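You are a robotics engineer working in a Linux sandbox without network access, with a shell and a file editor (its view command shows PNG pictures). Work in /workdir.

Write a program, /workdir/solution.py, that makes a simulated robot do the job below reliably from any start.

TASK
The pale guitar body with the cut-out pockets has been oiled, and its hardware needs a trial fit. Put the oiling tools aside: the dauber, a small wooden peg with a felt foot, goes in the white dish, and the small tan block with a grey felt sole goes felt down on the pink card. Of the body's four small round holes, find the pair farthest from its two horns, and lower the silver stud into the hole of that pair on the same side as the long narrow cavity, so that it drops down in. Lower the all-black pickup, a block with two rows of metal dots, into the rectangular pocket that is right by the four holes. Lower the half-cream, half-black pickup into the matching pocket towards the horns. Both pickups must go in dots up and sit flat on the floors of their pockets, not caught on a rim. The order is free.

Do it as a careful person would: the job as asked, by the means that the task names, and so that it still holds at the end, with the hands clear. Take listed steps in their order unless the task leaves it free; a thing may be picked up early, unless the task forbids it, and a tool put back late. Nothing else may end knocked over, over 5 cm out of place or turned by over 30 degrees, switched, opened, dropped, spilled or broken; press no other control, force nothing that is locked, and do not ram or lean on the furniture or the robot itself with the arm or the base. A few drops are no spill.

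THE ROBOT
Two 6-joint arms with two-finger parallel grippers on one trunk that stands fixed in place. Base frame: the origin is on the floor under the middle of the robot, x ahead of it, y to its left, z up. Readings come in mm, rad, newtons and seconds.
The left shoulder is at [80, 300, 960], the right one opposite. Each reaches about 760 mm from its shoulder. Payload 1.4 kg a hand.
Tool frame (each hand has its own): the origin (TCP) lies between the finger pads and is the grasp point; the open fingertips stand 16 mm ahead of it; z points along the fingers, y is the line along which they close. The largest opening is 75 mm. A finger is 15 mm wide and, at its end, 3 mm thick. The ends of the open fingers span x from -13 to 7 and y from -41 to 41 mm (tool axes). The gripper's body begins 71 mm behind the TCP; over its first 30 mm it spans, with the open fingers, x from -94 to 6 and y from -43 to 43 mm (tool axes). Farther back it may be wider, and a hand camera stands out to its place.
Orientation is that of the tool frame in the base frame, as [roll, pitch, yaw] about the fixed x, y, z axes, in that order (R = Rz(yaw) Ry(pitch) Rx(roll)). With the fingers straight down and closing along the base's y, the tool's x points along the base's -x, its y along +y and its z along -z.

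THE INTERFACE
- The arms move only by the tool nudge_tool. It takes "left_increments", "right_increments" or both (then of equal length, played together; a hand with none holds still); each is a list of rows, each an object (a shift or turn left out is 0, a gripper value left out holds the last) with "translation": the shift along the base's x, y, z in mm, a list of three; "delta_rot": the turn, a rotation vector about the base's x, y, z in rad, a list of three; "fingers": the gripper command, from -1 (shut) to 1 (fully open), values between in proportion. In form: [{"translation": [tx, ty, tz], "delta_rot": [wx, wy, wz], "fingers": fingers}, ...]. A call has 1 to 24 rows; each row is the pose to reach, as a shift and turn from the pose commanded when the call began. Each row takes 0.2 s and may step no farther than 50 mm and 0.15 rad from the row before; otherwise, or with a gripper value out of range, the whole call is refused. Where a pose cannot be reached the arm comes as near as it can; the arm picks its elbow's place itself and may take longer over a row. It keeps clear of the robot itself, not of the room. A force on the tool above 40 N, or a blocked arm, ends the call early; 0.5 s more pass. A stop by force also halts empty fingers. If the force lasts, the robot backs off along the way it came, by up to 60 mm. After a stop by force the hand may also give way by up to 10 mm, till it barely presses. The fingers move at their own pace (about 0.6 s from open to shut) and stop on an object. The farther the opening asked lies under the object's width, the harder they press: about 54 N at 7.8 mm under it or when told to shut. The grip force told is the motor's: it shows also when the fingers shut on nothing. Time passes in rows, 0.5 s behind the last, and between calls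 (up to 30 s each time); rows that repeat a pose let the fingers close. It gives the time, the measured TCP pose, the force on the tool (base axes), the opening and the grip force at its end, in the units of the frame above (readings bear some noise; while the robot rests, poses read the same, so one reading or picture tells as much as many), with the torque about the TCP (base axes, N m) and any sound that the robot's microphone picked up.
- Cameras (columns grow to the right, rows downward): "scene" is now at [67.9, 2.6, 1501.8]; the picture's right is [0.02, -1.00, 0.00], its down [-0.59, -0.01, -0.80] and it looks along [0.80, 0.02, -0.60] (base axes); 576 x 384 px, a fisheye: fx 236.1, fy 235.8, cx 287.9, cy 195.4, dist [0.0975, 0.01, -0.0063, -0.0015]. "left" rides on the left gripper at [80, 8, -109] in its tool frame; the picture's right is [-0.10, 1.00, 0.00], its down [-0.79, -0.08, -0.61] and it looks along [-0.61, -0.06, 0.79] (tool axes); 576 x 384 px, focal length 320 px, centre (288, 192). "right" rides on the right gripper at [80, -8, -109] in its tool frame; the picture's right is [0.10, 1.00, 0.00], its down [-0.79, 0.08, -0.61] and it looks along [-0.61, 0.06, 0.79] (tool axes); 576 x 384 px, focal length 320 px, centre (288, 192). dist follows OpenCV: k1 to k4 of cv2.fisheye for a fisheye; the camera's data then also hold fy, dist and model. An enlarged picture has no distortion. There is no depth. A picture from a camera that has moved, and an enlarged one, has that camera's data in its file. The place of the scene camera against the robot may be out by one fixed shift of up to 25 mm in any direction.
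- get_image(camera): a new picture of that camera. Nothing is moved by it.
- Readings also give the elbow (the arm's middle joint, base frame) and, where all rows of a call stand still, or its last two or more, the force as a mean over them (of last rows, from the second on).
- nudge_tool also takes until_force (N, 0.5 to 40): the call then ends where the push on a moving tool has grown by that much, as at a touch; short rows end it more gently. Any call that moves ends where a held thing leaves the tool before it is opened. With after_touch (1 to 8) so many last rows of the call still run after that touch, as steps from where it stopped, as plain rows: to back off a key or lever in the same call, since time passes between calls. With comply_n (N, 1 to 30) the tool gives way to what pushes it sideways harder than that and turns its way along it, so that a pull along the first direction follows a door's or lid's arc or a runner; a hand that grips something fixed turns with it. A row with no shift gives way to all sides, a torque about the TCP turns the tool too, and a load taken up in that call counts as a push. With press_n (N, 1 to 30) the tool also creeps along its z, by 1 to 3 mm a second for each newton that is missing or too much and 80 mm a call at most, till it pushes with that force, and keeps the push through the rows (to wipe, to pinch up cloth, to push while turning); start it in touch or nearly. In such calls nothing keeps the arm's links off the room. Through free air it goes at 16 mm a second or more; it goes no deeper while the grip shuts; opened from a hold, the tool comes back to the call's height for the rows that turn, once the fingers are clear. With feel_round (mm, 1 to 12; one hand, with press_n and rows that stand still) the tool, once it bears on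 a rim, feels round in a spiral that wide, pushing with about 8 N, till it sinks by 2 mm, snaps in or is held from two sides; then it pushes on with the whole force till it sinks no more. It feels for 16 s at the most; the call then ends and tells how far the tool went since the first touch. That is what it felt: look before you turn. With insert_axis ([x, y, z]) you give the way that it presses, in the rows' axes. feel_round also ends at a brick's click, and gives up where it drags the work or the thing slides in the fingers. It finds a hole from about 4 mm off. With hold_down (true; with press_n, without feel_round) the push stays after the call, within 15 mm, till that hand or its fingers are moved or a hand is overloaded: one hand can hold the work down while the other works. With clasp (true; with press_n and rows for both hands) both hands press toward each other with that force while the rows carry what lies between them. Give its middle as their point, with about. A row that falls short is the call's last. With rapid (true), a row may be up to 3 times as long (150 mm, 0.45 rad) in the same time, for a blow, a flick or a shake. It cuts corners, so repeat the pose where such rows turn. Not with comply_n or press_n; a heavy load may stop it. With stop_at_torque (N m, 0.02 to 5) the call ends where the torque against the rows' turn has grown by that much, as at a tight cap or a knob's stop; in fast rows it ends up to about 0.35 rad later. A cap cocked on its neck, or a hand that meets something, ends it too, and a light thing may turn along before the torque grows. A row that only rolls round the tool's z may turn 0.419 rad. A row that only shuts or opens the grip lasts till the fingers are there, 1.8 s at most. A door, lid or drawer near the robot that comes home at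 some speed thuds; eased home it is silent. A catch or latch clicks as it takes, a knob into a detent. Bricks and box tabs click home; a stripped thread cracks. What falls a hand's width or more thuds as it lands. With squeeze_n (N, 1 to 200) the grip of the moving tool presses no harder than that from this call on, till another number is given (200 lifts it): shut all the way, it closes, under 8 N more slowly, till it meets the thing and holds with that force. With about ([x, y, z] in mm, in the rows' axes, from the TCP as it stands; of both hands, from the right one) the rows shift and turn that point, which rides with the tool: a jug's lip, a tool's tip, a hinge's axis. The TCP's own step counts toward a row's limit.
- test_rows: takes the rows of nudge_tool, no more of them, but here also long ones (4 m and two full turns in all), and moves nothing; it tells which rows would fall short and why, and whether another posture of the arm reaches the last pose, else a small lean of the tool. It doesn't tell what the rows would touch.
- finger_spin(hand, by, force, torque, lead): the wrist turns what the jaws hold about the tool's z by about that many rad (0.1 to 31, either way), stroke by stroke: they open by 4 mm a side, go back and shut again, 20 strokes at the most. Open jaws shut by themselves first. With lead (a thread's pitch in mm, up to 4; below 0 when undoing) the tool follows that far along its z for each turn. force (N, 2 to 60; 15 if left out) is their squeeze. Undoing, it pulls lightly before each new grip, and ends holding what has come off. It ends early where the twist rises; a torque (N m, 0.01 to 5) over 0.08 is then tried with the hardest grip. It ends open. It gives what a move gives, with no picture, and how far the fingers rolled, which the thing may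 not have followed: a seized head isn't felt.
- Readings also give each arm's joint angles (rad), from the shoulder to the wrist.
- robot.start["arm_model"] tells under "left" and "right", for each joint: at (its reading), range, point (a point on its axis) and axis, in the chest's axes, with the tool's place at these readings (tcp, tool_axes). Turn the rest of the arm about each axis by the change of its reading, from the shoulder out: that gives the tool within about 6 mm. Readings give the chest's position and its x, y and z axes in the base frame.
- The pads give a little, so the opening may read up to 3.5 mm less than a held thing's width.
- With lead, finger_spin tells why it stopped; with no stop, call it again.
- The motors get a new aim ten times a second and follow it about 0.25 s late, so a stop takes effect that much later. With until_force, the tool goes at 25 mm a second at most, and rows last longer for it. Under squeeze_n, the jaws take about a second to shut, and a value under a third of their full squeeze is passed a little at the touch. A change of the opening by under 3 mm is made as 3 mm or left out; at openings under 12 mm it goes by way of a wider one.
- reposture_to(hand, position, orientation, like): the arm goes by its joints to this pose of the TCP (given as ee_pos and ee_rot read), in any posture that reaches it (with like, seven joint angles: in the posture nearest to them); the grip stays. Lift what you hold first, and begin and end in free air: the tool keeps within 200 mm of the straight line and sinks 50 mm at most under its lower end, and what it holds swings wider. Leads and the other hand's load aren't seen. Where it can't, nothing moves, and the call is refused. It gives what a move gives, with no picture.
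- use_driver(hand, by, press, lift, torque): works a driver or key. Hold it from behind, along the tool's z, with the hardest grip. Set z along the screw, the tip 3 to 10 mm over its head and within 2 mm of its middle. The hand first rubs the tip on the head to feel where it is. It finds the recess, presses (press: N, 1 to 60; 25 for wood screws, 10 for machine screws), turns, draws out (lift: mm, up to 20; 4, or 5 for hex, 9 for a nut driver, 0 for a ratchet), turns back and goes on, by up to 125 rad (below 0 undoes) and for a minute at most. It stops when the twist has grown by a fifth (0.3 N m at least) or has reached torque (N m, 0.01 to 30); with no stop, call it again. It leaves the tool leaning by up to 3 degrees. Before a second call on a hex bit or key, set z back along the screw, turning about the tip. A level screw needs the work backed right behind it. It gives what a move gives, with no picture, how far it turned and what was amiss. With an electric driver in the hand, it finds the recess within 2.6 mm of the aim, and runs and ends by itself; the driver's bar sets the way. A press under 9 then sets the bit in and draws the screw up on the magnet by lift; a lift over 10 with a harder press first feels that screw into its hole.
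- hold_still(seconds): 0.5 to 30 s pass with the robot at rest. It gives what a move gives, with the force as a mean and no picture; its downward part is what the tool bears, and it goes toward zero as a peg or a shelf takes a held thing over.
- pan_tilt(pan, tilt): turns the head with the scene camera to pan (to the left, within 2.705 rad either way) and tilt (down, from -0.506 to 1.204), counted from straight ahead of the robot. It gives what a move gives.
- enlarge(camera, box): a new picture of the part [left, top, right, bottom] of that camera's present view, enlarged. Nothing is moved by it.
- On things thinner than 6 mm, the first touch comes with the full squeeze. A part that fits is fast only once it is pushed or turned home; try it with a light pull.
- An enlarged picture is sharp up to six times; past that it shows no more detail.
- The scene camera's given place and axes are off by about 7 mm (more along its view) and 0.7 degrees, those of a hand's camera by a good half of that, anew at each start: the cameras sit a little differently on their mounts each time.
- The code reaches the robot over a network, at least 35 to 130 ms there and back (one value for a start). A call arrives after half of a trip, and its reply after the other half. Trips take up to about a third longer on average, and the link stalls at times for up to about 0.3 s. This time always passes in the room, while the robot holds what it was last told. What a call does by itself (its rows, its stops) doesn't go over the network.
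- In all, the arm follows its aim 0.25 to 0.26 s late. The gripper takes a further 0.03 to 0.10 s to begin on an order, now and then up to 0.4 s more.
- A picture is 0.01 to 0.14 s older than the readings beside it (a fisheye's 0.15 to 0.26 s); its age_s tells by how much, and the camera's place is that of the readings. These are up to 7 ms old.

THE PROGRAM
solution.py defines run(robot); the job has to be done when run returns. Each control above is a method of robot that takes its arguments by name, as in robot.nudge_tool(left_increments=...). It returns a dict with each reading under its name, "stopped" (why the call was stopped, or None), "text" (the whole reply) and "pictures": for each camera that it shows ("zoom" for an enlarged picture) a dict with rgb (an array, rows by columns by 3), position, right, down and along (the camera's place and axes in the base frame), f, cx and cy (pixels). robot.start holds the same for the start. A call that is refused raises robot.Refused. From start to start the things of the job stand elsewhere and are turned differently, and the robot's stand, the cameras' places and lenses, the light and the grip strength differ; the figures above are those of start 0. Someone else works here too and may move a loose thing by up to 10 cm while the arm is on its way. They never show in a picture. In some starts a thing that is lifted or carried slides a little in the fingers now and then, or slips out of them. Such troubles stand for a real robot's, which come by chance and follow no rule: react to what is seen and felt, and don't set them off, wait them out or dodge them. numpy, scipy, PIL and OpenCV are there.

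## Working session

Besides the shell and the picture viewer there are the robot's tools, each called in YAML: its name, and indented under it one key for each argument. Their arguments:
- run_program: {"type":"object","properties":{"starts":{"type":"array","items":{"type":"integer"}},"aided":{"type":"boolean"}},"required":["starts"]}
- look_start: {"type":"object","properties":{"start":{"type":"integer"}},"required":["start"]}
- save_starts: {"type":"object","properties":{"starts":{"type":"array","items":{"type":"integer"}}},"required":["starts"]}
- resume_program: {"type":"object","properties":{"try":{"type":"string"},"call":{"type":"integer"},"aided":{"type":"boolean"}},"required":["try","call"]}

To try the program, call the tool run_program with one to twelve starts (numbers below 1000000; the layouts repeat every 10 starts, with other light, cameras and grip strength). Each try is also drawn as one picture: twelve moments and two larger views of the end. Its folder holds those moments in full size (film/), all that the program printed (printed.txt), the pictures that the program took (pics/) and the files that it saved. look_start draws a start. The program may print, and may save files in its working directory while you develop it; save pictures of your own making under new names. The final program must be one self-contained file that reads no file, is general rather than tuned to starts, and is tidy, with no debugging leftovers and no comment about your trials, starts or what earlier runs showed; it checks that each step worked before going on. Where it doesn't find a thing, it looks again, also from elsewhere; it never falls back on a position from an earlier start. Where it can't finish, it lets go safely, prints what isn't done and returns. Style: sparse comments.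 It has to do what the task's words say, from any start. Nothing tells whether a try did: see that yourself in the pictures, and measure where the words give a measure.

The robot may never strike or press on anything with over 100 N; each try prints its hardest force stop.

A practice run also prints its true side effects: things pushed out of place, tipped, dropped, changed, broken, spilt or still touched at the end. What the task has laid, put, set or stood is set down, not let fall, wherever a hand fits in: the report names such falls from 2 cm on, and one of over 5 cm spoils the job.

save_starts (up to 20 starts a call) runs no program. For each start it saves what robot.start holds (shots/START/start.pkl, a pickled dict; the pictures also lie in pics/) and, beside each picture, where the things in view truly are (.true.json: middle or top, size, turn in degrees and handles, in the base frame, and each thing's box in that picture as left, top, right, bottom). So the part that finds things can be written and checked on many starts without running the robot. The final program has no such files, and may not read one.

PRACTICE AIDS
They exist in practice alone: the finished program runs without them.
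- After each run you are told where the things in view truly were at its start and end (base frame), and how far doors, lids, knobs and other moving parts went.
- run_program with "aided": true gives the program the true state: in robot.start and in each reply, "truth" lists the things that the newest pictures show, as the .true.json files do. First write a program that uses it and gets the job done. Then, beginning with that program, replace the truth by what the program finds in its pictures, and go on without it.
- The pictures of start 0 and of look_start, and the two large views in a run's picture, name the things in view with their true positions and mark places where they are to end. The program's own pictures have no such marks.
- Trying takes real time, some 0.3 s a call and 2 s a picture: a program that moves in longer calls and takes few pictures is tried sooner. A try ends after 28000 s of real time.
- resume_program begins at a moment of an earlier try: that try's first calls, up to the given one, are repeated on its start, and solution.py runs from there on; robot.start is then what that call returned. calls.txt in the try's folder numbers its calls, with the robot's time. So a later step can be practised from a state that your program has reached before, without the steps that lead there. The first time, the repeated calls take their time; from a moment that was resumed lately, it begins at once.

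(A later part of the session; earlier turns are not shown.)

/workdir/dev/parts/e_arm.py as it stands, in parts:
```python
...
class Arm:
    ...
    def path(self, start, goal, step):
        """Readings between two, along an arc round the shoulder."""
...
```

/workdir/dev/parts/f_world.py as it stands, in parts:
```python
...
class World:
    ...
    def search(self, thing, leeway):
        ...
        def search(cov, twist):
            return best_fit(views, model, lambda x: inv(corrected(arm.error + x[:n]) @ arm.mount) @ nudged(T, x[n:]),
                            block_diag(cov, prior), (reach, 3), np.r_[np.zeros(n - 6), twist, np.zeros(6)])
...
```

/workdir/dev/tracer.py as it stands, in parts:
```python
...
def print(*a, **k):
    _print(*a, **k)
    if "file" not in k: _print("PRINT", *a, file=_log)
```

```bash
cd /workdir/runs && ls 048_start90 048_start88; grep -n "" 048_start90/trace.txt | sed -n 1,140p | cut -c1-220
```

```text
048_start88:
calls.txt
film
film.png
fit_001_survey.jpg
fit_002_inspect.jpg
fit_004_inspect.jpg
fit_006_inspect.jpg
fit_008_inspect.jpg
fit_012_guitar.jpg
fit_013_guitar.jpg
fit_014_guitar.jpg
fit_015_thing.jpg
fit_016_thing.jpg
fit_017_thing.jpg
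fit_018_held.jpg
fit_019_guitar.jpg
fit_020_thing.jpg
fit_021_survey.jpg
fit_029_guitar.jpg
fit_030_thing.jpg
fit_031_thing.jpg
fit_032_thing.jpg
fit_033_held.jpg
fit_034_guitar.jpg
fit_035_thing.jpg
fit_036_survey.jpg
fit_044_guitar.jpg
fit_045_thing.jpg
fit_046_thing.jpg
fit_047_thing.jpg
fit_048_survey.jpg
fit_051_inspect.jpg
fit_057_guitar.jpg
fit_058_thing.jpg
fit_059_thing.jpg
fit_060_thing.jpg
fit_061_held.jpg
fit_062_guitar.jpg
fit_063_held.jpg
fit_064_guitar.jpg
fit_065_held.jpg
fit_066_guitar.jpg
fit_067_held.jpg
fit_068_guitar.jpg
fit_069_held.jpg
fit_070_guitar.jpg
fit_071_guitar.jpg
fit_072_seated.jpg
fit_073_survey.jpg
fit_081_guitar.jpg
fit_082_thing.jpg
fit_083_thing.jpg
fit_084_thing.jpg
fit_085_held.jpg
fit_086_guitar.jpg
fit_087_held.jpg
fit_088_guitar.jpg
fit_089_held.jpg
fit_090_guitar.jpg
fit_091_held.jpg
fit_092_guitar.jpg
fit_093_held.jpg
fit_094_guitar.jpg
fit_095_held.jpg
fit_096_guitar.jpg
fit_097_held.jpg
fit_098_guitar.jpg
fit_099_held.jpg
fit_100_guitar.jpg
fit_101_held.jpg
fit_102_guitar.jpg
fit_103_held.jpg
fit_104_guitar.jpg
fit_105_guitar.jpg
fit_106_seated.jpg
fit_107_survey.jpg
fit_111_inspect.jpg
fit_115_guitar.jpg
fit_116_thing.jpg
fit_117_thing.jpg
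fit_118_thing.jpg
fit_119_held.jpg
fit_120_guitar.jpg
fit_121_held.jpg
fit_122_guitar.jpg
fit_123_held.jpg
fit_124_guitar.jpg
fit_125_held.jpg
fit_126_guitar.jpg
fit_127_held.jpg
fit_128_guitar.jpg
fit_129_survey.jpg
fit_133_inspect.jpg
fit_137_guitar.jpg
fit_138_thing.jpg
fit_139_thing.jpg
fit_140_thing.jpg
fit_141_held.jpg
fit_142_guitar.jpg
fit_143_held.jpg
fit_144_guitar.jpg
fit_145_held.jpg
fit_146_guitar.jpg
fit_147_guitar.jpg
fit_148_seated.jpg
fit_149_survey.jpg
fit_153_inspect.jpg
looks.pkl
pics
printed.txt
snap_012.pkl
snap_013.pkl
snap_014.pkl
snap_015.pkl
snap_016.pkl
snap_017.pkl
snap_018.pkl
snap_019.pkl
snap_020.pkl
snap_029.pkl
snap_030.pkl
snap_031.pkl
snap_032.pkl
snap_033.pkl
snap_034.pkl
snap_035.pkl
snap_044.pkl
snap_045.pkl
snap_046.pkl
snap_047.pkl
snap_057.pkl
snap_058.pkl
snap_059.pkl
snap_060.pkl
snap_061.pkl
snap_062.pkl
snap_063.pkl
snap_064.pkl
snap_065.pkl
snap_066.pkl
snap_067.pkl
snap_068.pkl
snap_069.pkl
snap_070.pkl
snap_071.pkl
snap_081.pkl
snap_082.pkl
snap_083.pkl
snap_084.pkl
snap_085.pkl
snap_086.pkl
snap_087.pkl
snap_088.pkl
snap_089.pkl
snap_090.pkl
snap_091.pkl
snap_092.pkl
snap_093.pkl
snap_094.pkl
snap_095.pkl
snap_096.pkl
snap_097.pkl
snap_098.pkl
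snap_099.pkl
snap_100.pkl
snap_101.pkl
snap_102.pkl
snap_103.pkl
snap_104.pkl
snap_105.pkl
snap_115.pkl
snap_116.pkl
snap_117.pkl
snap_118.pkl
snap_119.pkl
snap_120.pkl
snap_121.pkl
snap_122.pkl
snap_123.pkl
snap_124.pkl
snap_125.pkl
snap_126.pkl
snap_127.pkl
snap_128.pkl
snap_137.pkl
snap_138.pkl
snap_139.pkl
snap_140.pkl
snap_141.pkl
snap_142.pkl
snap_143.pkl
snap_144.pkl
snap_145.pkl
snap_146.pkl
snap_147.pkl
solution.py
trace.txt

048_start90:
calls.txt
film
film.png
fit_001_survey.jpg
fit_002_inspect.jpg
fit_004_inspect.jpg
fit_006_inspect.jpg
fit_008_inspect.jpg
fit_012_guitar.jpg
fit_013_guitar.jpg
fit_014_guitar.jpg
fit_015_thing.jpg
fit_016_thing.jpg
fit_017_thing.jpg
fit_018_held.jpg
fit_019_guitar.jpg
fit_020_thing.jpg
fit_021_survey.jpg
fit_029_guitar.jpg
fit_030_thing.jpg
fit_031_thing.jpg
fit_032_thing.jpg
fit_033_held.jpg
fit_034_guitar.jpg
fit_035_thing.jpg
fit_036_survey.jpg
fit_044_guitar.jpg
fit_045_thing.jpg
fit_046_thing.jpg
fit_047_thing.jpg
fit_048_survey.jpg
fit_051_inspect.jpg
fit_057_guitar.jpg
fit_058_thing.jpg
fit_059_thing.jpg
fit_060_thing.jpg
fit_061_survey.jpg
fit_064_inspect.jpg
fit_070_guitar.jpg
fit_071_thing.jpg
fit_072_thing.jpg
fit_073_thing.jpg
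fit_074_held.jpg
fit_075_guitar.jpg
fit_076_survey.jpg
fit_084_guitar.jpg
fit_085_thing.jpg
fit_086_thing.jpg
fit_087_thing.jpg
fit_088_held.jpg
fit_089_guitar.jpg
fit_090_held.jpg
fit_091_guitar.jpg
fit_092_held.jpg
fit_093_guitar.jpg
fit_094_held.jpg
fit_095_guitar.jpg
fit_096_held.jpg
fit_097_guitar.jpg
fit_098_held.jpg
fit_099_guitar.jpg
fit_100_guitar.jpg
fit_101_seated.jpg
fit_102_survey.jpg
fit_110_guitar.jpg
fit_111_thing.jpg
fit_112_thing.jpg
fit_113_thing.jpg
fit_114_held.jpg
fit_115_guitar.jpg
fit_116_survey.jpg
fit_120_inspect.jpg
fit_124_guitar.jpg
fit_125_thing.jpg
fit_126_thing.jpg
fit_127_thing.jpg
fit_128_held.jpg
fit_129_guitar.jpg
fit_130_held.jpg
fit_131_guitar.jpg
fit_132_held.jpg
fit_133_guitar.jpg
fit_134_held.jpg
fit_135_guitar.jpg
fit_136_held.jpg
fit_137_guitar.jpg
fit_138_held.jpg
fit_139_guitar.jpg
fit_140_held.jpg
fit_141_guitar.jpg
fit_142_held.jpg
fit_143_guitar.jpg
fit_144_held.jpg
fit_145_guitar.jpg
fit_146_held.jpg
fit_147_guitar.jpg
fit_148_guitar.jpg
fit_149_seated.jpg
fit_150_survey.jpg
fit_158_guitar.jpg
fit_159_thing.jpg
fit_160_thing.jpg
fit_161_thing.jpg
fit_162_held.jpg
fit_163_guitar.jpg
fit_164_held.jpg
fit_165_guitar.jpg
fit_166_held.jpg
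fit_167_guitar.jpg
fit_168_held.jpg
fit_169_guitar.jpg
fit_170_held.jpg
fit_171_guitar.jpg
fit_172_held.jpg
fit_173_guitar.jpg
fit_174_survey.jpg
fit_182_guitar.jpg
fit_183_thing.jpg
fit_184_thing.jpg
fit_185_thing.jpg
fit_186_held.jpg
fit_187_guitar.jpg
fit_188_guitar.jpg
fit_189_seated.jpg
fit_190_survey.jpg
looks.pkl
pics
printed.txt
snap_012.pkl
snap_013.pkl
snap_014.pkl
snap_015.pkl
snap_016.pkl
snap_017.pkl
snap_018.pkl
snap_019.pkl
snap_020.pkl
snap_029.pkl
snap_030.pkl
snap_031.pkl
snap_032.pkl
snap_033.pkl
snap_034.pkl
snap_035.pkl
snap_044.pkl
snap_045.pkl
snap_046.pkl
snap_047.pkl
snap_057.pkl
snap_058.pkl
snap_059.pkl
snap_060.pkl
snap_070.pkl
snap_071.pkl
snap_072.pkl
snap_073.pkl
snap_074.pkl
snap_075.pkl
snap_084.pkl
snap_085.pkl
snap_086.pkl
snap_087.pkl
snap_088.pkl
snap_089.pkl
snap_090.pkl
snap_091.pkl
snap_092.pkl
snap_093.pkl
snap_094.pkl
snap_095.pkl
snap_096.pkl
snap_097.pkl
snap_098.pkl
snap_099.pkl
snap_100.pkl
snap_110.pkl
snap_111.pkl
snap_112.pkl
snap_113.pkl
snap_114.pkl
snap_115.pkl
snap_124.pkl
snap_125.pkl
snap_126.pkl
snap_127.pkl
snap_128.pkl
snap_129.pkl
snap_130.pkl
snap_131.pkl
snap_132.pkl
snap_133.pkl
snap_134.pkl
snap_135.pkl
snap_136.pkl
snap_137.pkl
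snap_138.pkl
snap_139.pkl
snap_140.pkl
snap_141.pkl
snap_142.pkl
snap_143.pkl
snap_144.pkl
snap_145.pkl
snap_146.pkl
snap_147.pkl
snap_148.pkl
snap_158.pkl
snap_159.pkl
snap_160.pkl
snap_161.pkl
snap_162.pkl
snap_163.pkl
snap_164.pkl
snap_165.pkl
snap_166.pkl
snap_167.pkl
snap_168.pkl
snap_169.pkl
snap_170.pkl
snap_171.pkl
snap_172.pkl
snap_173.pkl
snap_182.pkl
snap_183.pkl
snap_184.pkl
snap_185.pkl
snap_186.pkl
snap_187.pkl
snap_188.pkl
solution.py
trace.txt
1:    send l 6 t 1.9 miss [-1.3  0.1 -0.2] gap 75.1 F [0.1, 0.1, -1.2] room 0.22   
2:    send l 17 t 5.9 miss [-3.   0.7 -0.6] gap 75.1 F [3.5, 2.0, 1.3] room 0.94   
3:    send r 6 t 7.7 miss [-0.2 -0.8 -1.9] gap 75.1 F [-0.2, 0.1, -1.6] room 0.25   
4:    send r 17 t 11.7 miss [-0.8  1.5  0.6] gap 75.1 F [-0.2, -0.2, -1.6] room 0.93   
5:survey #1 share 0.98 hits 1310 moved(cam) [ 0.7 -0.4 -0.1] [-0.4 -0.7  0.3] [612.1 -52.1 942. ] 
6:inspect dauber #2 share 0.76 hits 120 moved(cam) [ 0.1 -0.9  0.9] [-0.  0. -0.] [  -6.7 -105.9  -31. ] yaw -0.3 lean 0.0
7:inspect felt block #3 share 0.95 hits 198 moved(cam) [ 0. -0.  0.] [ 0. -0. -0.] [-35.7 197.4  -0. ] yaw 88.9 lean 0.0
8:inspect cream and black pickup #4 share 0.24 hits 62 moved(cam) [-0.8 -2.   2. ] [ 0.  -0.1 -0.1] [ -1.3 -96.5 -18. ] yaw 0.5 lean 0.0
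9:inspect cream and black pickup #5 share 0.98 hits 295 moved(cam) [ 0.2 -0.6  0.6] [ 0. -0. -0.] [-111.4 -212.1  -42. ] yaw -0.6 lean 0.0
10:inspect black pickup #6 share 0.24 hits 70 moved(cam) [ 3.2  1.9 -1.9] [ 0.  -0.7 -0.7] [ -8.1  -1.9 -18. ] yaw 1.5 lean 0.0
11:inspect black pickup #7 share 0.87 hits 250 moved(cam) [-0.4 -0.3  0.3] [ 0.  -0.2 -0.2] [-52.7 324.8 -42. ] yaw 111.3 lean 0.0
12:inspect stud #8 share 0.21 hits 8 moved(cam) [ 0.4  6.5 -6.4] [ 0. -0.  0.] [-56.2  84.  -26. ] yaw 0.0 lean 0.0
13:inspect stud #9 share 0.83 hits 63 moved(cam) [-0.  -0.3  0.3] [-0.  0. -0.] [ -21.6 -193.1  -42. ] yaw -0.3 lean 0.0
14:inspect white dish #10 share 0.90 hits 204 moved(cam) [ 0.2 -0.2  0.2] [-0. -0.  0.] [  46.6 -299.5  -42. ] yaw -0.3 lean 0.0
15:inspect pink card #11 share 1.00 hits 267 moved(cam) [-0.3 -0.3  0.2] [ 0. -0. -0.] [-121.3  503.5  -42. ] yaw 70.9 lean 0.0
16:    send l 24 t 34.2 miss [ 1.4 -1.6 -1. ] gap 75.1 F [-8.3, 2.9, -6.4] room 0.51 [-119.3  242.8  119.7] head -14.9 tilt 29.3 roll -0.3  
17:    send l 7 t 36.3 miss [-0.3 -1.9  1.1] gap 75.1 F [-8.3, 5.1, -6.9] room 0.23 [-152.9   98.8  110.1] head -33.4 tilt 27.3 roll -0.5  
18:  guitar True #12 share 1.00 hits 610 moved(cam) [0.4 2.  9.1] [ 0.3 -0.6  0.7] tool [-161.9  102.7  111.1] head -32.6 tilt 27.7 roll -0.9
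19:calibrated left [ 9.4 -0.7 -7.6] [-8.3  3.4  0.2] [ 0.3 -0.1 -0.3] [-0.1 -0.3 -0.9] 
20:    send l 4 t 38.3 miss [0.8 1.6 0.5] gap 75.1 F [7.6, -5.3, 6.4] room 0.21 [-173.9  110.3  161.6] head -32.8 tilt 33.7 roll -0.9  
21:    send l 24 t 43.7 miss [-0.9  1.7  0.2] gap 75.1 F [5.4, 2.1, 4.8] room 0.84 [-238.3  552.5  159.3] head 32.7 tilt 35.5 roll 0.4  
22:    send l 6 t 45.5 miss [1.2 1.7 2.2] gap 75.1 F [2.4, 2.8, 3.0] room 0.92 [-316.5  619.7  161. ] head 48.9 tilt 36.3 roll 0.4  
23:    send r 24 t 50.9 miss [-1.2  2.1  2.7] gap 75.1 F [-3.1, -2.9, -1.2] room 0.42 [-127.4 -122.9  118.1] head 16.5 tilt 26.6 roll 0.4  
24:    send r 3 t 52.1 miss [-0.7  1.9 -1.6] gap 75.1 F [-3.8, -3.1, -1.7] room 0.32 [-138.2  -58.7  111.1] head 24.6 tilt 25.6 roll 0.3  
25:  guitar True #13 share 1.00 hits 715 moved(cam) [-14.9  -5.7   2. ] [ 1.  -1.3  2. ] tool [-146.2  -49.3  113.4] head 26.7 tilt 26.7 roll -0.8
26:calibrated right [-6.9  0.8  1.8] [-8.   5.4  0.4] [ 0.1  0.3 -0.3] [ 0.2 -0.4 -2. ] 
27:    send r 4 t 54.0 miss [ 0.7 -2.6  1.8] gap 75.1 F [-5.2, -2.1, -5.4] room 0.20 [-158.6  -55.6  165.2] head 26.7 tilt 31.7 roll -0.8  
28:    send r 24 t 59.4 miss [-0.5 -0.6 -0.4] gap 75.1 F [2.3, -1.0, 2.0] room 0.89 [-291.1 -480.   160.3] head -41.4 tilt 35.8 roll -2.1  
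29:    send r 2 t 60.4 miss [-0.8 -0.7 -0.5] gap 75.1 F [2.8, -3.4, 4.2] room 0.94 [-320.7 -500.6  159.4] head -47.3 tilt 36.4 roll -2.4  
30:choose dauber ('right', '0.2 0.2', '[ -12.7 -107.4   25.6] head 14.2 tilt 47.5 roll -0.0', '[  40.4 -299.    18.1] head -5.2 tilt 47.5 roll -0.0', False)
31:    send r 24 t 66.1 miss [ 1.1  1.7 -0.1] gap 35.0 F [-8.7, -0.9, -4.2] room 0.81 [ -48.3 -197.2   91.9] head 5.9 tilt 46.5 roll -0.0  
32:    send r 4 t 67.5 miss [0.2 0.9 0.8] gap 35.0 F [0.1, 0.0, 1.1] room 0.75 [ -34.4 -113.4   81.4] head 14.9 tilt 48.2 roll 0.4  
33:  guitar True #14 share 0.98 hits 382 moved(cam) [2.1 0.5 3.2] [-0.2 -0.   0.2] tool [ -36.6 -116.1   81.7] head 14.9 tilt 48.1 roll 0.2
34:  thing dauber #15 share 0.99 hits 143 moved(cam) [0.3 0.1 0.2] [0.  0.  0.1] [  -6.6 -105.5  -31. ] yaw -0.3 lean 0.0 True 
35:    send r 4 t 69.3 miss [-1.2 -1.5 -4.7] gap 35.0 F [-8.8, -2.2, -3.1] room 0.77 [ -26.1 -112.2   49.7] head 14.1 tilt 46.7 roll 0.1  
36:    send r 4 t 70.7 miss [ 0.8 -0.1  1.6] gap 35.0 F [-3.1, -1.1, 0.3] room 0.77 [ -22.  -110.1   49.7] head 14.1 tilt 47.8 roll 0.0  
37:  thing dauber #16 share 0.91 hits 168 moved(cam) [ 0.8  0.5 -0.1] [-0.  0. -0.] [  -6.8 -104.9  -31. ] yaw -0.3 lean 0.0 True 
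38:    send r 4 t 72.3 miss [-0.9  0.4  0.1] gap 35.0 F [0.9, -1.2, 1.4] room 0.78 [ -15.5 -106.4   29.7] head 14.3 tilt 47.4 roll -0.0  
39:  thing dauber #17 share 0.81 hits 143 moved(cam) [-0.  -0.1 -0.4] [ 0. -0. -0.] [  -7.1 -104.9  -31. ] yaw -0.3 lean 0.0 True 
40:    send r 4 t 73.9 miss [-0.4 -0.6 -0.3] gap 35.0 F [-1.0, 0.0, 1.5] room 0.78 [ -14.  -106.5   26.2] head 14.3 tilt 47.3 roll 0.0  
41:    send r 2 t 75.1 miss [ 1.6 -0.2 -1.1] gap 16.3 F [-1.3, -0.4, 1.9] room 0.79 [ -12.7 -105.6   25.1] head 14.2 tilt 47.7 roll 0.0  
42:take ok
43:    send r 4 t 76.6 miss [0.5 0.6 2.2] gap 16.3 F [-9.9, -2.3, -3.3] room 0.51 [ -12.  -106.1   91.3] head 14.0 tilt 48.2 roll -0.0  
44:    send r 10 t 79.2 miss [-1.5 -2.7  0.9] gap 16.3 F [-2.2, 0.2, 0.0] room 0.23 [  30.3 -298.5   90. ] head -5.4 tilt 48.8 roll 0.2  
45:    send r 4 t 80.6 miss [ 0.6  1.2 -4.8] gap 16.3 F [2.1, -0.3, 1.0] room 0.29 [  31.9 -299.3   64.7] head -5.4 tilt 47.1 roll 0.1  
46:  held #18 share 0.86 hits 183 moved(cam) [-0.   1.  -1.8] [1.1 0.  0. ] [  37.9 -299.8    8.5] yaw -20.1 lean 0.2 pad in thing [ 0.1  0.  52.6] 
47:  guitar True #19 share 1.00 hits 73 moved(cam) [ 0.8 -0.5 -0.6] [-0.1  0.1 -0.1] tool [  32.1 -300.2   65. ] head -5.5 tilt 47.1 roll 0.2
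48:LOOK dauber along -8.56 across -1.41 over 14.41 rot [ 0.2  0.2 -0.4] elev 29 slide [ 0.  -0.  -1.4  0.   0.   0.1]
49:  thing white dish #20 share 1.00 hits 79 moved(cam) [ 1.  -0.7  3.3] [-0.1 -0.1 -0.1] [  48.4 -299.5  -42. ] yaw -0.3 lean 0.0 True 
50:    send r 4 t 82.6 miss [1.1 1.4 4. ] gap 16.3 F [-9.4, 0.3, -2.9] room 0.23 [  41.  -298.6   60.2] head -4.9 tilt 47.5 roll -0.1  
51:    send r 4 t 84.0 miss [-0.1 -0.  -3.6] gap 16.3 F [1.7, -0.7, 2.9] room 0.23 [  42.  -298.9   51.4] head -4.9 tilt 46.7 roll -0.0  
52:    send r 4 t 85.4 miss [ 0.3 -0.1 -1.9] gap 16.3 F [9.0, -0.5, 1.0] room 0.44 [  42.5 -299.    20.8] head -5.2 tilt 47.4 roll 0.0  
53:    send r 4 t 86.8 miss [1.3 0.1 3.1] gap 16.3 F [6.7, 0.3, 1.0] room 0.46 [  43.5 -298.8   19.3] head -5.3 tilt 47.9 roll -0.3  
54:    send r 4 t 88.2 miss [ 1.5 -2.4  2.8] gap 16.3 F [0.3, 1.1, 0.8] room 0.46 [  44.  -298.3   19. ] head -4.9 tilt 48.0 roll -0.0  
55:set_down ok
56:    send r 2 t 89.4 miss [-0.4  0.1 -0.3] gap 28.2 F [-0.4, 0.5, 0.8] room 0.46 [  43.6 -298.2   18.7] head -4.9 tilt 47.9 roll -0.0  
57:    send r 4 t 90.8 miss [-1.3  0.3 -4.7] gap 28.2 F [-3.3, 1.2, -3.6] room 0.45 [  31.2 -297.    39. ] head -4.8 tilt 47.0 roll 0.0  
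58:put ok
59:    send r 4 t 92.2 miss [-0.5 -0.5 -0.1] gap 28.2 F [6.0, -0.7, -0.1] room 0.39 [   8.8 -295.7   88.9] head -4.9 tilt 47.0 roll 0.0  
60:    send r 22 t 97.4 miss [-3.1  0.8  2. ] gap 28.2 F [4.6, -4.5, 4.5] room 0.93 [-329.6 -500.4  163.6] head -46.4 tilt 36.1 roll -2.0  
61:survey #21 share 1.00 hits 1318 moved(cam) [ 0. -0. -0.] [-0.  0.  0.] [612.1 -52.2 942. ] 
62:inspect dauber #22 share 0.94 hits 92 moved(cam) [-0.1 -1.2  1.2] [ 0.  0. -0.] [  50.1 -299.4  -38.5] yaw -19.8 lean 0.0
63:inspect felt block #23 share 0.95 hits 198 moved(cam) [-0.  0. -0.] [ 0.  -0.2 -0.2] [-35.7 197.5  -0. ] yaw 89.2 lean 0.0
64:inspect cream and black pickup #24 share 0.98 hits 295 moved(cam) [ 0. -0.  0.] [ 0. -0. -0.] [-111.3 -212.1  -42. ] yaw -0.5 lean 0.0
65:inspect black pickup #25 share 0.87 hits 251 moved(cam) [-0.  0.  0.] [ 0.  -0.2 -0.2] [-52.7 324.9 -42. ] yaw 111.5 lean 0.0
66:inspect stud #26 share 0.87 hits 66 moved(cam) [ 0. -0.  0.] [-0.  0. -0.] [ -21.6 -193.1  -42. ] yaw -0.3 lean 0.0
67:inspect white dish #27 share 0.86 hits 165 moved(cam) [-0.1  1.3 -1.3] [-0. -0.  0.] [  46.6 -299.3  -42. ] yaw -0.3 lean 0.0
68:inspect pink card #28 share 1.00 hits 267 moved(cam) [ 0.  0. -0.] [-0.  0.  0.] [-121.3  503.5  -42. ] yaw 70.9 lean 0.0
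69:choose felt block ('left', '0.1 0.2', '[-41.1 197.5  27.6] head -0.8 tilt 37.5 roll -0.0', '[-126.5  505.3  -12.3] head -19.1 tilt 37.5 roll -0.0', False)
70:    send l 24 t 107.0 miss [-0.6 -3.7  0.5] gap 75.1 F [-8.1, 1.5, -5.2] room 0.58 [-68.3 299.8  96.6] head 8.0 tilt 37.5 roll -0.4  
71:    send l 5 t 108.6 miss [-3.1  1.3 -2.5] gap 75.1 F [-4.8, 2.2, -1.3] room 0.45 [-64.1 197.9  80.6] head -0.7 tilt 37.5 roll -0.4  
72:  guitar True #29 share 0.99 hits 292 moved(cam) [ 0.4 -2.1  0. ] [0.  0.2 0.3] tool [-63.1 198.   81.4] head -0.8 tilt 37.5 roll -0.7
73:  thing felt block #30 share 0.91 hits 342 moved(cam) [-0.8  0.6 -1. ] [ 0.1 -0.4  0.2] [-36.4 196.6  -0. ] yaw 88.7 lean 0.0 True 
74:    send l 4 t 110.5 miss [3.  3.6 0.2] gap 75.1 F [-2.9, 0.7, 0.4] room 0.49 [-50.2 198.2  56.1] head -1.2 tilt 37.5 roll 0.1  
75:    send l 4 t 111.9 miss [-0.6 -1.1  3.6] gap 75.1 F [-0.3, -0.6, 2.0] room 0.50 [-49.9 198.1  54.5] head -1.0 tilt 37.5 roll 0.1  
76:    send l 4 t 113.3 miss [ 0.4 -1.  -6.8] gap 75.1 F [6.7, -2.7, 2.0] room 0.55 [-49.3 196.7  43.8] head -1.6 tilt 37.5 roll -0.1  
77:  thing felt block #31 share 0.80 hits 328 moved(cam) [-0.5  0.6 -1.1] [ 0.1 -0.1 -0.2] [-37.1 196.4  -0. ] yaw 88.7 lean 0.0 True 
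78:    send l 4 t 115.0 miss [0.8 1.1 2.3] gap 75.1 F [-0.4, -0.1, 2.2] room 0.55 [-44.  195.1  33.9] head -1.3 tilt 37.6 roll -0.2  
79:  thing felt block #32 share 0.84 hits 358 moved(cam) [-0.1 -0.2 -0.2] [-0.  -0.7  0. ] [-37.3 196.4  -0. ] yaw 88.0 lean 0.0 True 
80:    send l 4 t 116.6 miss [-0.5 -0.  -2.1] gap 75.1 F [-2.5, 0.0, -0.6] room 0.56 [-43.4 196.3  26.8] head -1.9 tilt 37.1 roll 0.3  
81:    send l 2 t 118.3 miss [ 0.1  0.2 -0.1] gap 59.2 F [-4.3, 1.1, -0.7] room 0.56 [-43.3 196.5  26.7] head -1.8 tilt 37.1 roll 0.3  
82:take ok
83:    send l 4 t 120.4 miss [1.2 0.6 0.2] gap 58.8 F [-0.4, 0.6, -1.4] room 0.36 [-42.1 197.1  61. ] head -2.1 tilt 37.1 roll 0.2  
84:    send l 19 t 124.8 miss [-1.6 -0.3 -1.5] gap 58.8 F [3.0, 0.7, 0.4] room 0.91 [-134.9  507.3   59.3] head -18.8 tilt 37.1 roll 0.6  
85:    send l 4 t 126.2 miss [-1.6  0.2  1.8] gap 58.8 F [1.3, 0.4, 1.4] room 0.92 [-134.9  507.8    6.6] head -19.1 tilt 37.0 roll 0.1  
86:  held #33 share 0.97 hits 190 moved(cam) [ -0.4 -10.1   2.8] [ 0.  -0.2  0.5] [-129.1  505.9  -30.7] yaw 70.4 lean 0.3 pad in thing [-0.   0.8 32.6] 
87:  guitar True #34 share 0.93 hits 224 moved(cam) [-1.  -5.6 -1.8] [ 0.2 -0.1  0.4] tool [-133.3  506.7    7.8] head -18.9 tilt 37.1 roll -0.3
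88:LOOK felt b along -6.09 across -1.23 over 10.50 rot [-0.1  0.  -0.1] elev 27 slide [ 6.2  0.   8.4 -0.1 -0.   0.5]
89:  thing pink card #35 share 1.00 hits 196 moved(cam) [-2.7  2.3  1.7] [ 0.2 -0.2  0.1] [-120.   498.4  -42. ] yaw 70.7 lean 0.0 True 
90:    send l 4 t 128.4 miss [ 1.4 -1.7  0.2] gap 58.8 F [-2.4, -0.7, -1.0] room 0.93 [-126.6  501.8    4.1] head -18.8 tilt 37.5 roll -0.2  
91:    send l 4 t 129.8 miss [1.3 0.4 4.2] gap 58.8 F [-5.6, -0.9, 1.7] room 0.93 [-124.5  500.8    0. ] head -18.6 tilt 37.5 roll -0.0  
92:    send l 4 t 131.2 miss [1.8 0.5 4.2] gap 58.8 F [-0.2, 0.9, 5.1] room 0.93 [-123.7  500.     0. ] head -18.9 tilt 37.8 roll 0.1  
93:set_down ok
94:    send l 2 t 132.2 miss [-2.  -0.5 -7.6] gap 70.7 F [0.5, 1.4, 1.6] room 0.93 [-126.   500.4   -7.6] head -18.8 tilt 37.0 roll -0.3  
95:    send l 4 t 133.6 miss [-1.   1.8 -5.5] gap 70.7 F [0.3, 0.3, -1.2] room 0.93 [-134.8  503.1   11.9] head -18.8 tilt 36.3 roll -0.4  
96:put ok
97:    send l 4 t 135.0 miss [-1.   1.1  0.7] gap 70.7 F [3.6, 2.1, -0.1] room 0.92 [-152.5  510.    62.6] head -18.6 tilt 36.5 roll -0.3  
98:    send l 14 t 138.4 miss [-0.9 -0.3  1.8] gap 70.7 F [2.7, 1.5, 1.6] room 0.92 [-313.6  617.   160. ] head 48.5 tilt 35.5 roll 0.2  
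99:survey #36 share 1.00 hits 1344 moved(cam) [ 0. -0.  0.] [-0. -0. -0.] [612.1 -52.2 942. ] 
100:inspect dauber #37 share 0.89 hits 93 moved(cam) [ 1.  -0.9  0.9] [-0. -0.  0.] [  51.5 -300.3  -38.5] yaw -19.8 lean 0.0
101:inspect felt block #38 share 0.98 hits 164 moved(cam) [-5.6 -1.7  1.6] [ 0.  -0.8 -0.8] [-117.7  504.   -40. ] yaw 71.8 lean 0.0
102:inspect cream and black pickup #39 share 0.98 hits 294 moved(cam) [ 0. -0.  0.] [ 0. -0. -0.] [-111.3 -212.   -42. ] yaw -0.5 lean 0.0
103:inspect black pickup #40 share 0.86 hits 247 moved(cam) [-0. -0.  0.] [ 0. -0. -0.] [-52.7 324.9 -42. ] yaw 111.5 lean 0.0
104:inspect stud #41 share 0.84 hits 64 moved(cam) [ 0. -0.  0.] [-0.  0. -0.] [ -21.6 -193.1  -42. ] yaw -0.3 lean 0.0
105:inspect white dish #42 share 0.90 hits 172 moved(cam) [ 0.2 -0.2  0.2] [-0. -0.  0.] [  46.8 -299.5  -42. ] yaw -0.3 lean 0.0
106:inspect pink card #43 share 1.00 hits 240 moved(cam) [-4.6 -0.1 -0. ] [ 0.  -0.1 -0.1] [-119.9  503.   -42. ] yaw 70.8 lean 0.0
107:choose cream and black pickup ('right', '0.1 0.1', '[-117.1 -212.   -18.4] head -0.5 tilt 42.5 roll -0.0', '[-10.  -97.2  17.6] head 0.4 tilt 42.5 roll -0.0', False)
108:    send r 19 t 146.8 miss [2.2 2.4 0.7] gap 52.4 F [0.9, -0.4, 2.5] room 1.09 [-137.1 -211.5   37.4] head -0.5 tilt 42.6 roll -0.3  
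109:  guitar True #44 share 0.96 hits 428 moved(cam) [-0.8 -0.9  1.5] [ 0.2 -0.2 -0.1] tool [-138.1 -211.2   37.3] head -0.4 tilt 42.8 roll -0.1
110:  thing cream and black pickup #45 share 0.99 hits 521 moved(cam) [ 0.2  1.  -0.9] [ 0.2 -0.1  0. ] [-111.  -211.3  -42. ] yaw -0.6 lean 0.0 True 
111:    send r 4 t 148.6 miss [-0.4 -2.5 -0.5] gap 52.4 F [-2.6, 0.0, 1.1] room 1.05 [-128.6 -211.3    9.8] head -0.7 tilt 42.7 roll 0.1  
112:    send r 4 t 150.0 miss [-0.2 -0.  -0.1] gap 52.4 F [-1.1, 0.1, 2.0] room 1.04 [-126.5 -211.2    4.8] head -0.6 tilt 42.7 roll -0.1  
113:  thing cream and black pickup #46 share 0.96 hits 951 moved(cam) [ 0.9  0.1 -0.3] [-0.   0.2  0.1] [-111.3 -210.6  -42. ] yaw -0.5 lean 0.0 True 
114:    send r 4 t 151.7 miss [-0.8 -0.  -0.9] gap 52.4 F [-1.1, -0.4, 1.4] room 1.04 [-119.5 -210.6  -15.3] head -0.6 tilt 41.9 roll -0.1  
115:  thing cream and black pickup #47 share 0.97 hits 1055 moved(cam) [ 0.2 -0.2  0.4] [0.  0.1 0.1] [-111.1 -210.6  -42. ] yaw -0.4 lean 0.0 True 
116:    send r 4 t 153.4 miss [-0.8 -0.1 -0.5] gap 52.4 F [-1.4, 0.3, 1.3] room 1.03 [-118.2 -210.7  -18.2] head -0.3 tilt 42.3 roll -0.2  
117:    send r 4 t 154.8 miss [-0.1 -0.1 -0.5] gap 52.4 F [-2.1, -0.1, 0.6] room 1.03 [-117.2 -210.7  -18.8] head -0.2 tilt 42.3 roll 0.1  
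118:    send r 2 t 156.4 miss [0.7 0.  0.2] gap 33.3 F [0.3, 0.5, 3.1] room 1.02 [-116.5 -210.7  -18.6] head -0.3 tilt 42.7 roll 0.3  
119:take ok
120:    send r 4 t 157.9 miss [-4.3 -1.  -5.8] gap 33.0 F [-3.6, 0.6, -3.9] room 1.21 [-120.7 -211.7   47.5] head -0.3 tilt 41.2 roll 0.4  
121:    send r 4 t 159.4 miss [0.2 2.6 1. ] gap 33.0 F [5.9, 0.2, -0.2] room 1.20 [-117.  -210.6   53.3] head -0.3 tilt 42.3 roll 0.2  
122:    send r 8 t 161.5 miss [-28.2 -41.3   2.8] gap 0.0 F [0.2, 1.3, 0.8] room 0.78 [ -46.5 -138.6   56.5] head 0.4 tilt 43.5 roll -0.0 stopped in row 6 (right hand): the held thing left the tool; the commanded pose is
123:put the right arm was stopped: stopped in row 6 (right hand): the held thing left the tool; the commanded pose is now the measured one
124:PRINT the right arm was stopped: stopped in row 6 (right hand): the held thing left the tool; the commanded pose is now the measured one
125:PRINT the cream and black pickup slipped out of the fingers
126:    send r 4 t 164.5 miss [-3.3 -1.5  0.8] gap 0.0 F [0.5, -0.3, -1.9] room 0.68 [ -70.4 -140.3  107.2] head 0.6 tilt 43.1 roll -0.2  
127:    send r 24 t 169.9 miss [-1.6 -2.2 -1. ] gap 0.0 F [3.0, -1.5, 2.0] room 0.92 [-313.7 -497.2  158.2] head -44.7 tilt 36.3 roll -1.6  
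128:    send r 1 t 170.7 miss [-0.7 -0.8  1.4] gap 0.0 F [3.2, -2.6, 3.8] room 0.93 [-329.4 -503.9  161.8] head -46.6 tilt 36.5 roll -1.7  
129:survey #48 share 1.00 hits 1344 moved(cam) [-0.  0. -0.] [-0.  0.  0.] [612.1 -52.2 942. ] 
130:inspect dauber #49 share 0.88 hits 91 moved(cam) [ 0.1 -0.1  0.1] [-0.  0. -0.] [  51.7 -300.5  -38.5] yaw -19.8 lean 0.0
131:inspect felt block #50 share 0.99 hits 166 moved(cam) [ 0.2  0.1 -0.1] [ 0. -0. -0.] [-117.8  503.8  -40. ] yaw 71.9 lean 0.0
132:inspect cream and black pickup #51 share 0.17 hits 45 moved(cam) [-0.3 -3.6  3.5] [-0.   1.6  1.6] [  0.8 -96.9 -18. ] yaw -1.9 lean 0.0
133:inspect cream and black pickup #52 share 0.97 hits 291 moved(cam) [ 0.2 -0.4  0.4] [-0.   0.1  0.1] [ -61.4 -196.7  -42. ] yaw 5.3 lean 0.0
134:inspect black pickup #53 share 0.85 hits 245 moved(cam) [ 0. -0.  0.] [-0.   0.1  0.1] [-52.7 324.9 -42. ] yaw 111.4 lean 0.0
135:inspect stud #54 share 0.92 hits 44 moved(cam) [ 0.  -0.   0.1] [-0.  0. -0.] [ -21.5 -193.1  -42. ] yaw -0.3 lean 0.0
136:inspect white dish #55 share 0.90 hits 173 moved(cam) [-0.   0.1 -0.1] [-0. -0.  0.] [  46.7 -299.4  -42.1] yaw -0.3 lean 0.0
137:inspect pink card #56 share 1.00 hits 214 moved(cam) [-0.4 -0.2  0.2] [ 0. -0. -0.] [-119.6  503.4  -42. ] yaw 70.9 lean 0.0
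138:choose cream and black pickup ('right', '0.4 0.4', '[ -67.2 -197.2  -18.4] head 5.3 tilt 42.5 roll -0.0', '[-10.  -97.2  17.6] head 0.4 tilt 42.5 roll -0.0', False)
139:    send r 22 t 183.6 miss [0.2 3.1 1.6] gap 52.4 F [-4.9, -1.4, -1.2] room 1.12 [ -89.  -198.5   38.3] head 5.4 tilt 42.5 roll -0.2  
140:  guitar True #57 share 0.98 hits 436 moved(cam) [-0.  -0.4  0.8] [-0.  -0.1 -0.1] tool [ -89.6 -198.7   38.5] head 5.5 tilt 42.5 roll -0.1
```

View /workdir/runs/048_start90/film.png

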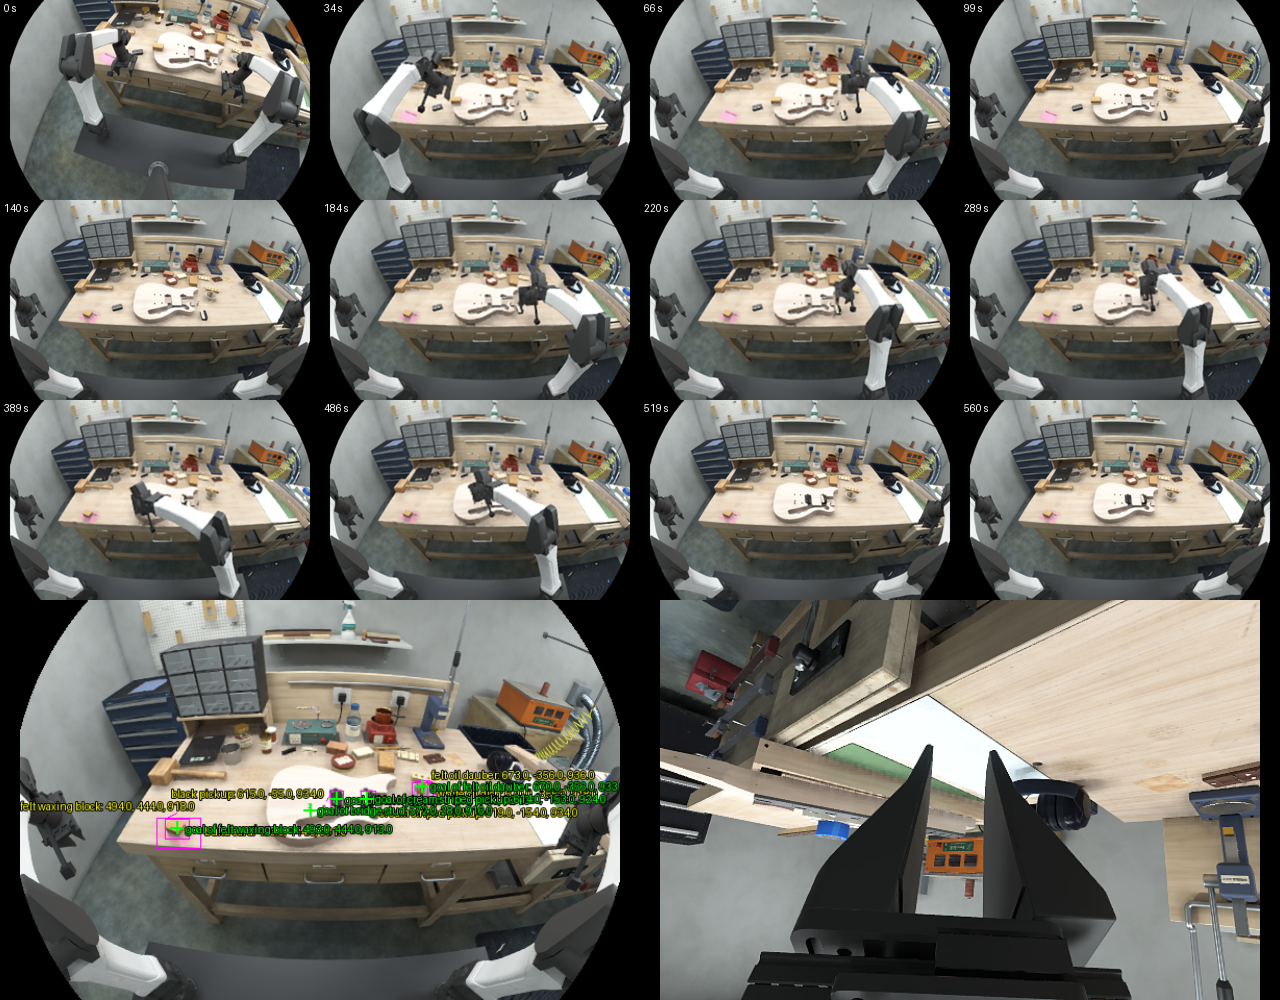

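```bash
cd /workdir/runs && python3 - <<'E'
import glob,re,os,numpy as np
for d in sorted(glob.glob('0[2-4]*_start*')):
    p=d+'/trace.txt'
    if not os.path.exists(p): continue
    out=[];cur=None;first=False;n=0
    for l in open(p):
        if l.startswith('choose'):
            cur=l.split()[1]; first=True
        if l.startswith('LOOK') and first:
            first=False; n+=1
            m=re.search(r'slide \[(.*?)\]',l)
            if m:
                v=np.array(m.group(1).split(),float)
                s=np.hypot(v[0],v[2])
                if s>3: out.append(f"{cur}#{n}:{s:.1f}")
        if 'PRINT' in l and 'slipped' in l:
            n+=1; out.append(f"{cur}#{n}:OUT")
    if out: print(d,' '.join(out))
E
grep -n "def make_things" -A45 /workdir/dev/parts/d_models.py | cut -c1-150; grep -n "^FINGER" -A3 /workdir/dev/parts/*.py
```

```text
037_start30 black#5:6.3 black#6:6.2
037_start32 black#4:3.3
038_start36 black#4:4.8
039_start48 black#8:3.5
039_start50 black#5:5.7
039_start51 felt#2:3.3
039_start53 cream#3:OUT
040_start52 black#4:3.9
040_start55 dauber#1:3.4 cream#3:OUT black#5:5.1
040_start56 cream#4:3.8
041_start61 stud#6:3.5
041_start62 dauber#1:4.5
041_start63 cream#3:OUT
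042_start67 dauber#1:6.7
043_start77 black#4:3.5
043_start80 stud#7:3.1
048_start86 black#5:3.1
048_start88 felt#2:3.7 cream#3:OUT
048_start90 felt#2:10.4 cream#3:OUT cream#4:OUT
105:def make_things():
106-    stud = Shape([(lathe((3.9, 0), (4.55, 1), (4.55, 24.9)), ANY), (lathe((3.2, 24.9), (3.2, 31.8)), ANY),
107-                  (lathe((6.45, 31.8), (6.45, 34.6), (3.7, 36.5)), ANY)])
108-    dauber = Shape([(lathe((13, 0), (13, 10)), ANY), (lathe((13, 10), (13, 17.7), (11.4, 20.5), (7.7, 25.7)), WOOD),
109-                    (lathe((7, 25.7), (8.95, 59.8), (5.2, 63.8)), WOOD)])
110-    block = Shape([(slab(60, 40, 1.5, 0, 6), ANY),
111-                   (np.vstack([slab(52.5, 31.5, 0.5, 6, 32), slab(59.2, 38.2, 3.2, 10, 28)]), WOOD)])
112-    round_block = np.vstack([box((-38, 38), (-12, 12), [32]), box([0], (-28, 28), [32])])
113-    dish = Shape([(lathe((26.4, 0), (36, 31)), ANY), (lathe((37.9, 31), (37.9, DISH_HEIGHT)), None)],
114-                 [(ring(37.4, DISH_HEIGHT, count=48), (-0.8, 0.3, 0.5), 0.25, 1)])
115-    card = Shape([(slab(127, 76, 0.5, 0.5, 1.8), (0, -0.8, 0.6))])
116-    return (
117-        Thing("dauber", dauber, [(box([0], [0], (22, 32, 42, 52, 62)), "orange", 1),
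118-                                 (box([0], (-18, 18), (40, 60)), "orange", -1)], 0, 0, ((0, 17.5, 0),), 53),
119-        Thing("felt block", block, [(box((-22, 0, 22), (-12, 12), [32]), "tan", 1), (round_block, "tan", -1)],
120-              np.pi, 12, ((0, 39, 0), (np.pi / 2, 59, 0)), 23),
121-        pickup("cream and black pickup", "cream"),
122-        pickup("black pickup", "black"),
123-        Thing("stud", stud, [(box([0], [0], (4, 9, 14, 19)), "steel", 0.5), (ring(3, 36, count=4), "chrome", 0.5),
124-                             (box([0], (-10, 10), (10, 20)), "steel", -0.4), (ring(11, 36, count=6), "chrome", -0.5)],
125-              0, 0, ((0, 13, 0),), 33.2),
126-        Thing("white dish", dish, [(np.vstack([ring(12, 36, count=4), ring(27, 36, count=8)]), "white", 1),
127-                                   (ring(50, 36, count=8), "white", -1)], 0, 12),
128-        Thing("pink card", card, [(box((-55, 0, 55), (-30, 30), [2]), "pink", 1),
129-                                  (box((-75, 0, 75), (-50, 50), [2]), "pink", -1)], np.pi, 12))
/workdir/dev/parts/d_models.py:40:FINGER = np.array([[5.99, 25.02, -53.7], [5.78, 7.59, -11.8], [5.62, 2.79, 15.63], [5.27, 0, 15.07], [-5.99, 0, 15.0],
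/workdir/dev/parts/d_models.py-41-                   [-26.58, 0.24, -9.74]])
/workdir/dev/parts/d_models.py-42-
/workdir/dev/parts/d_models.py-43-
```

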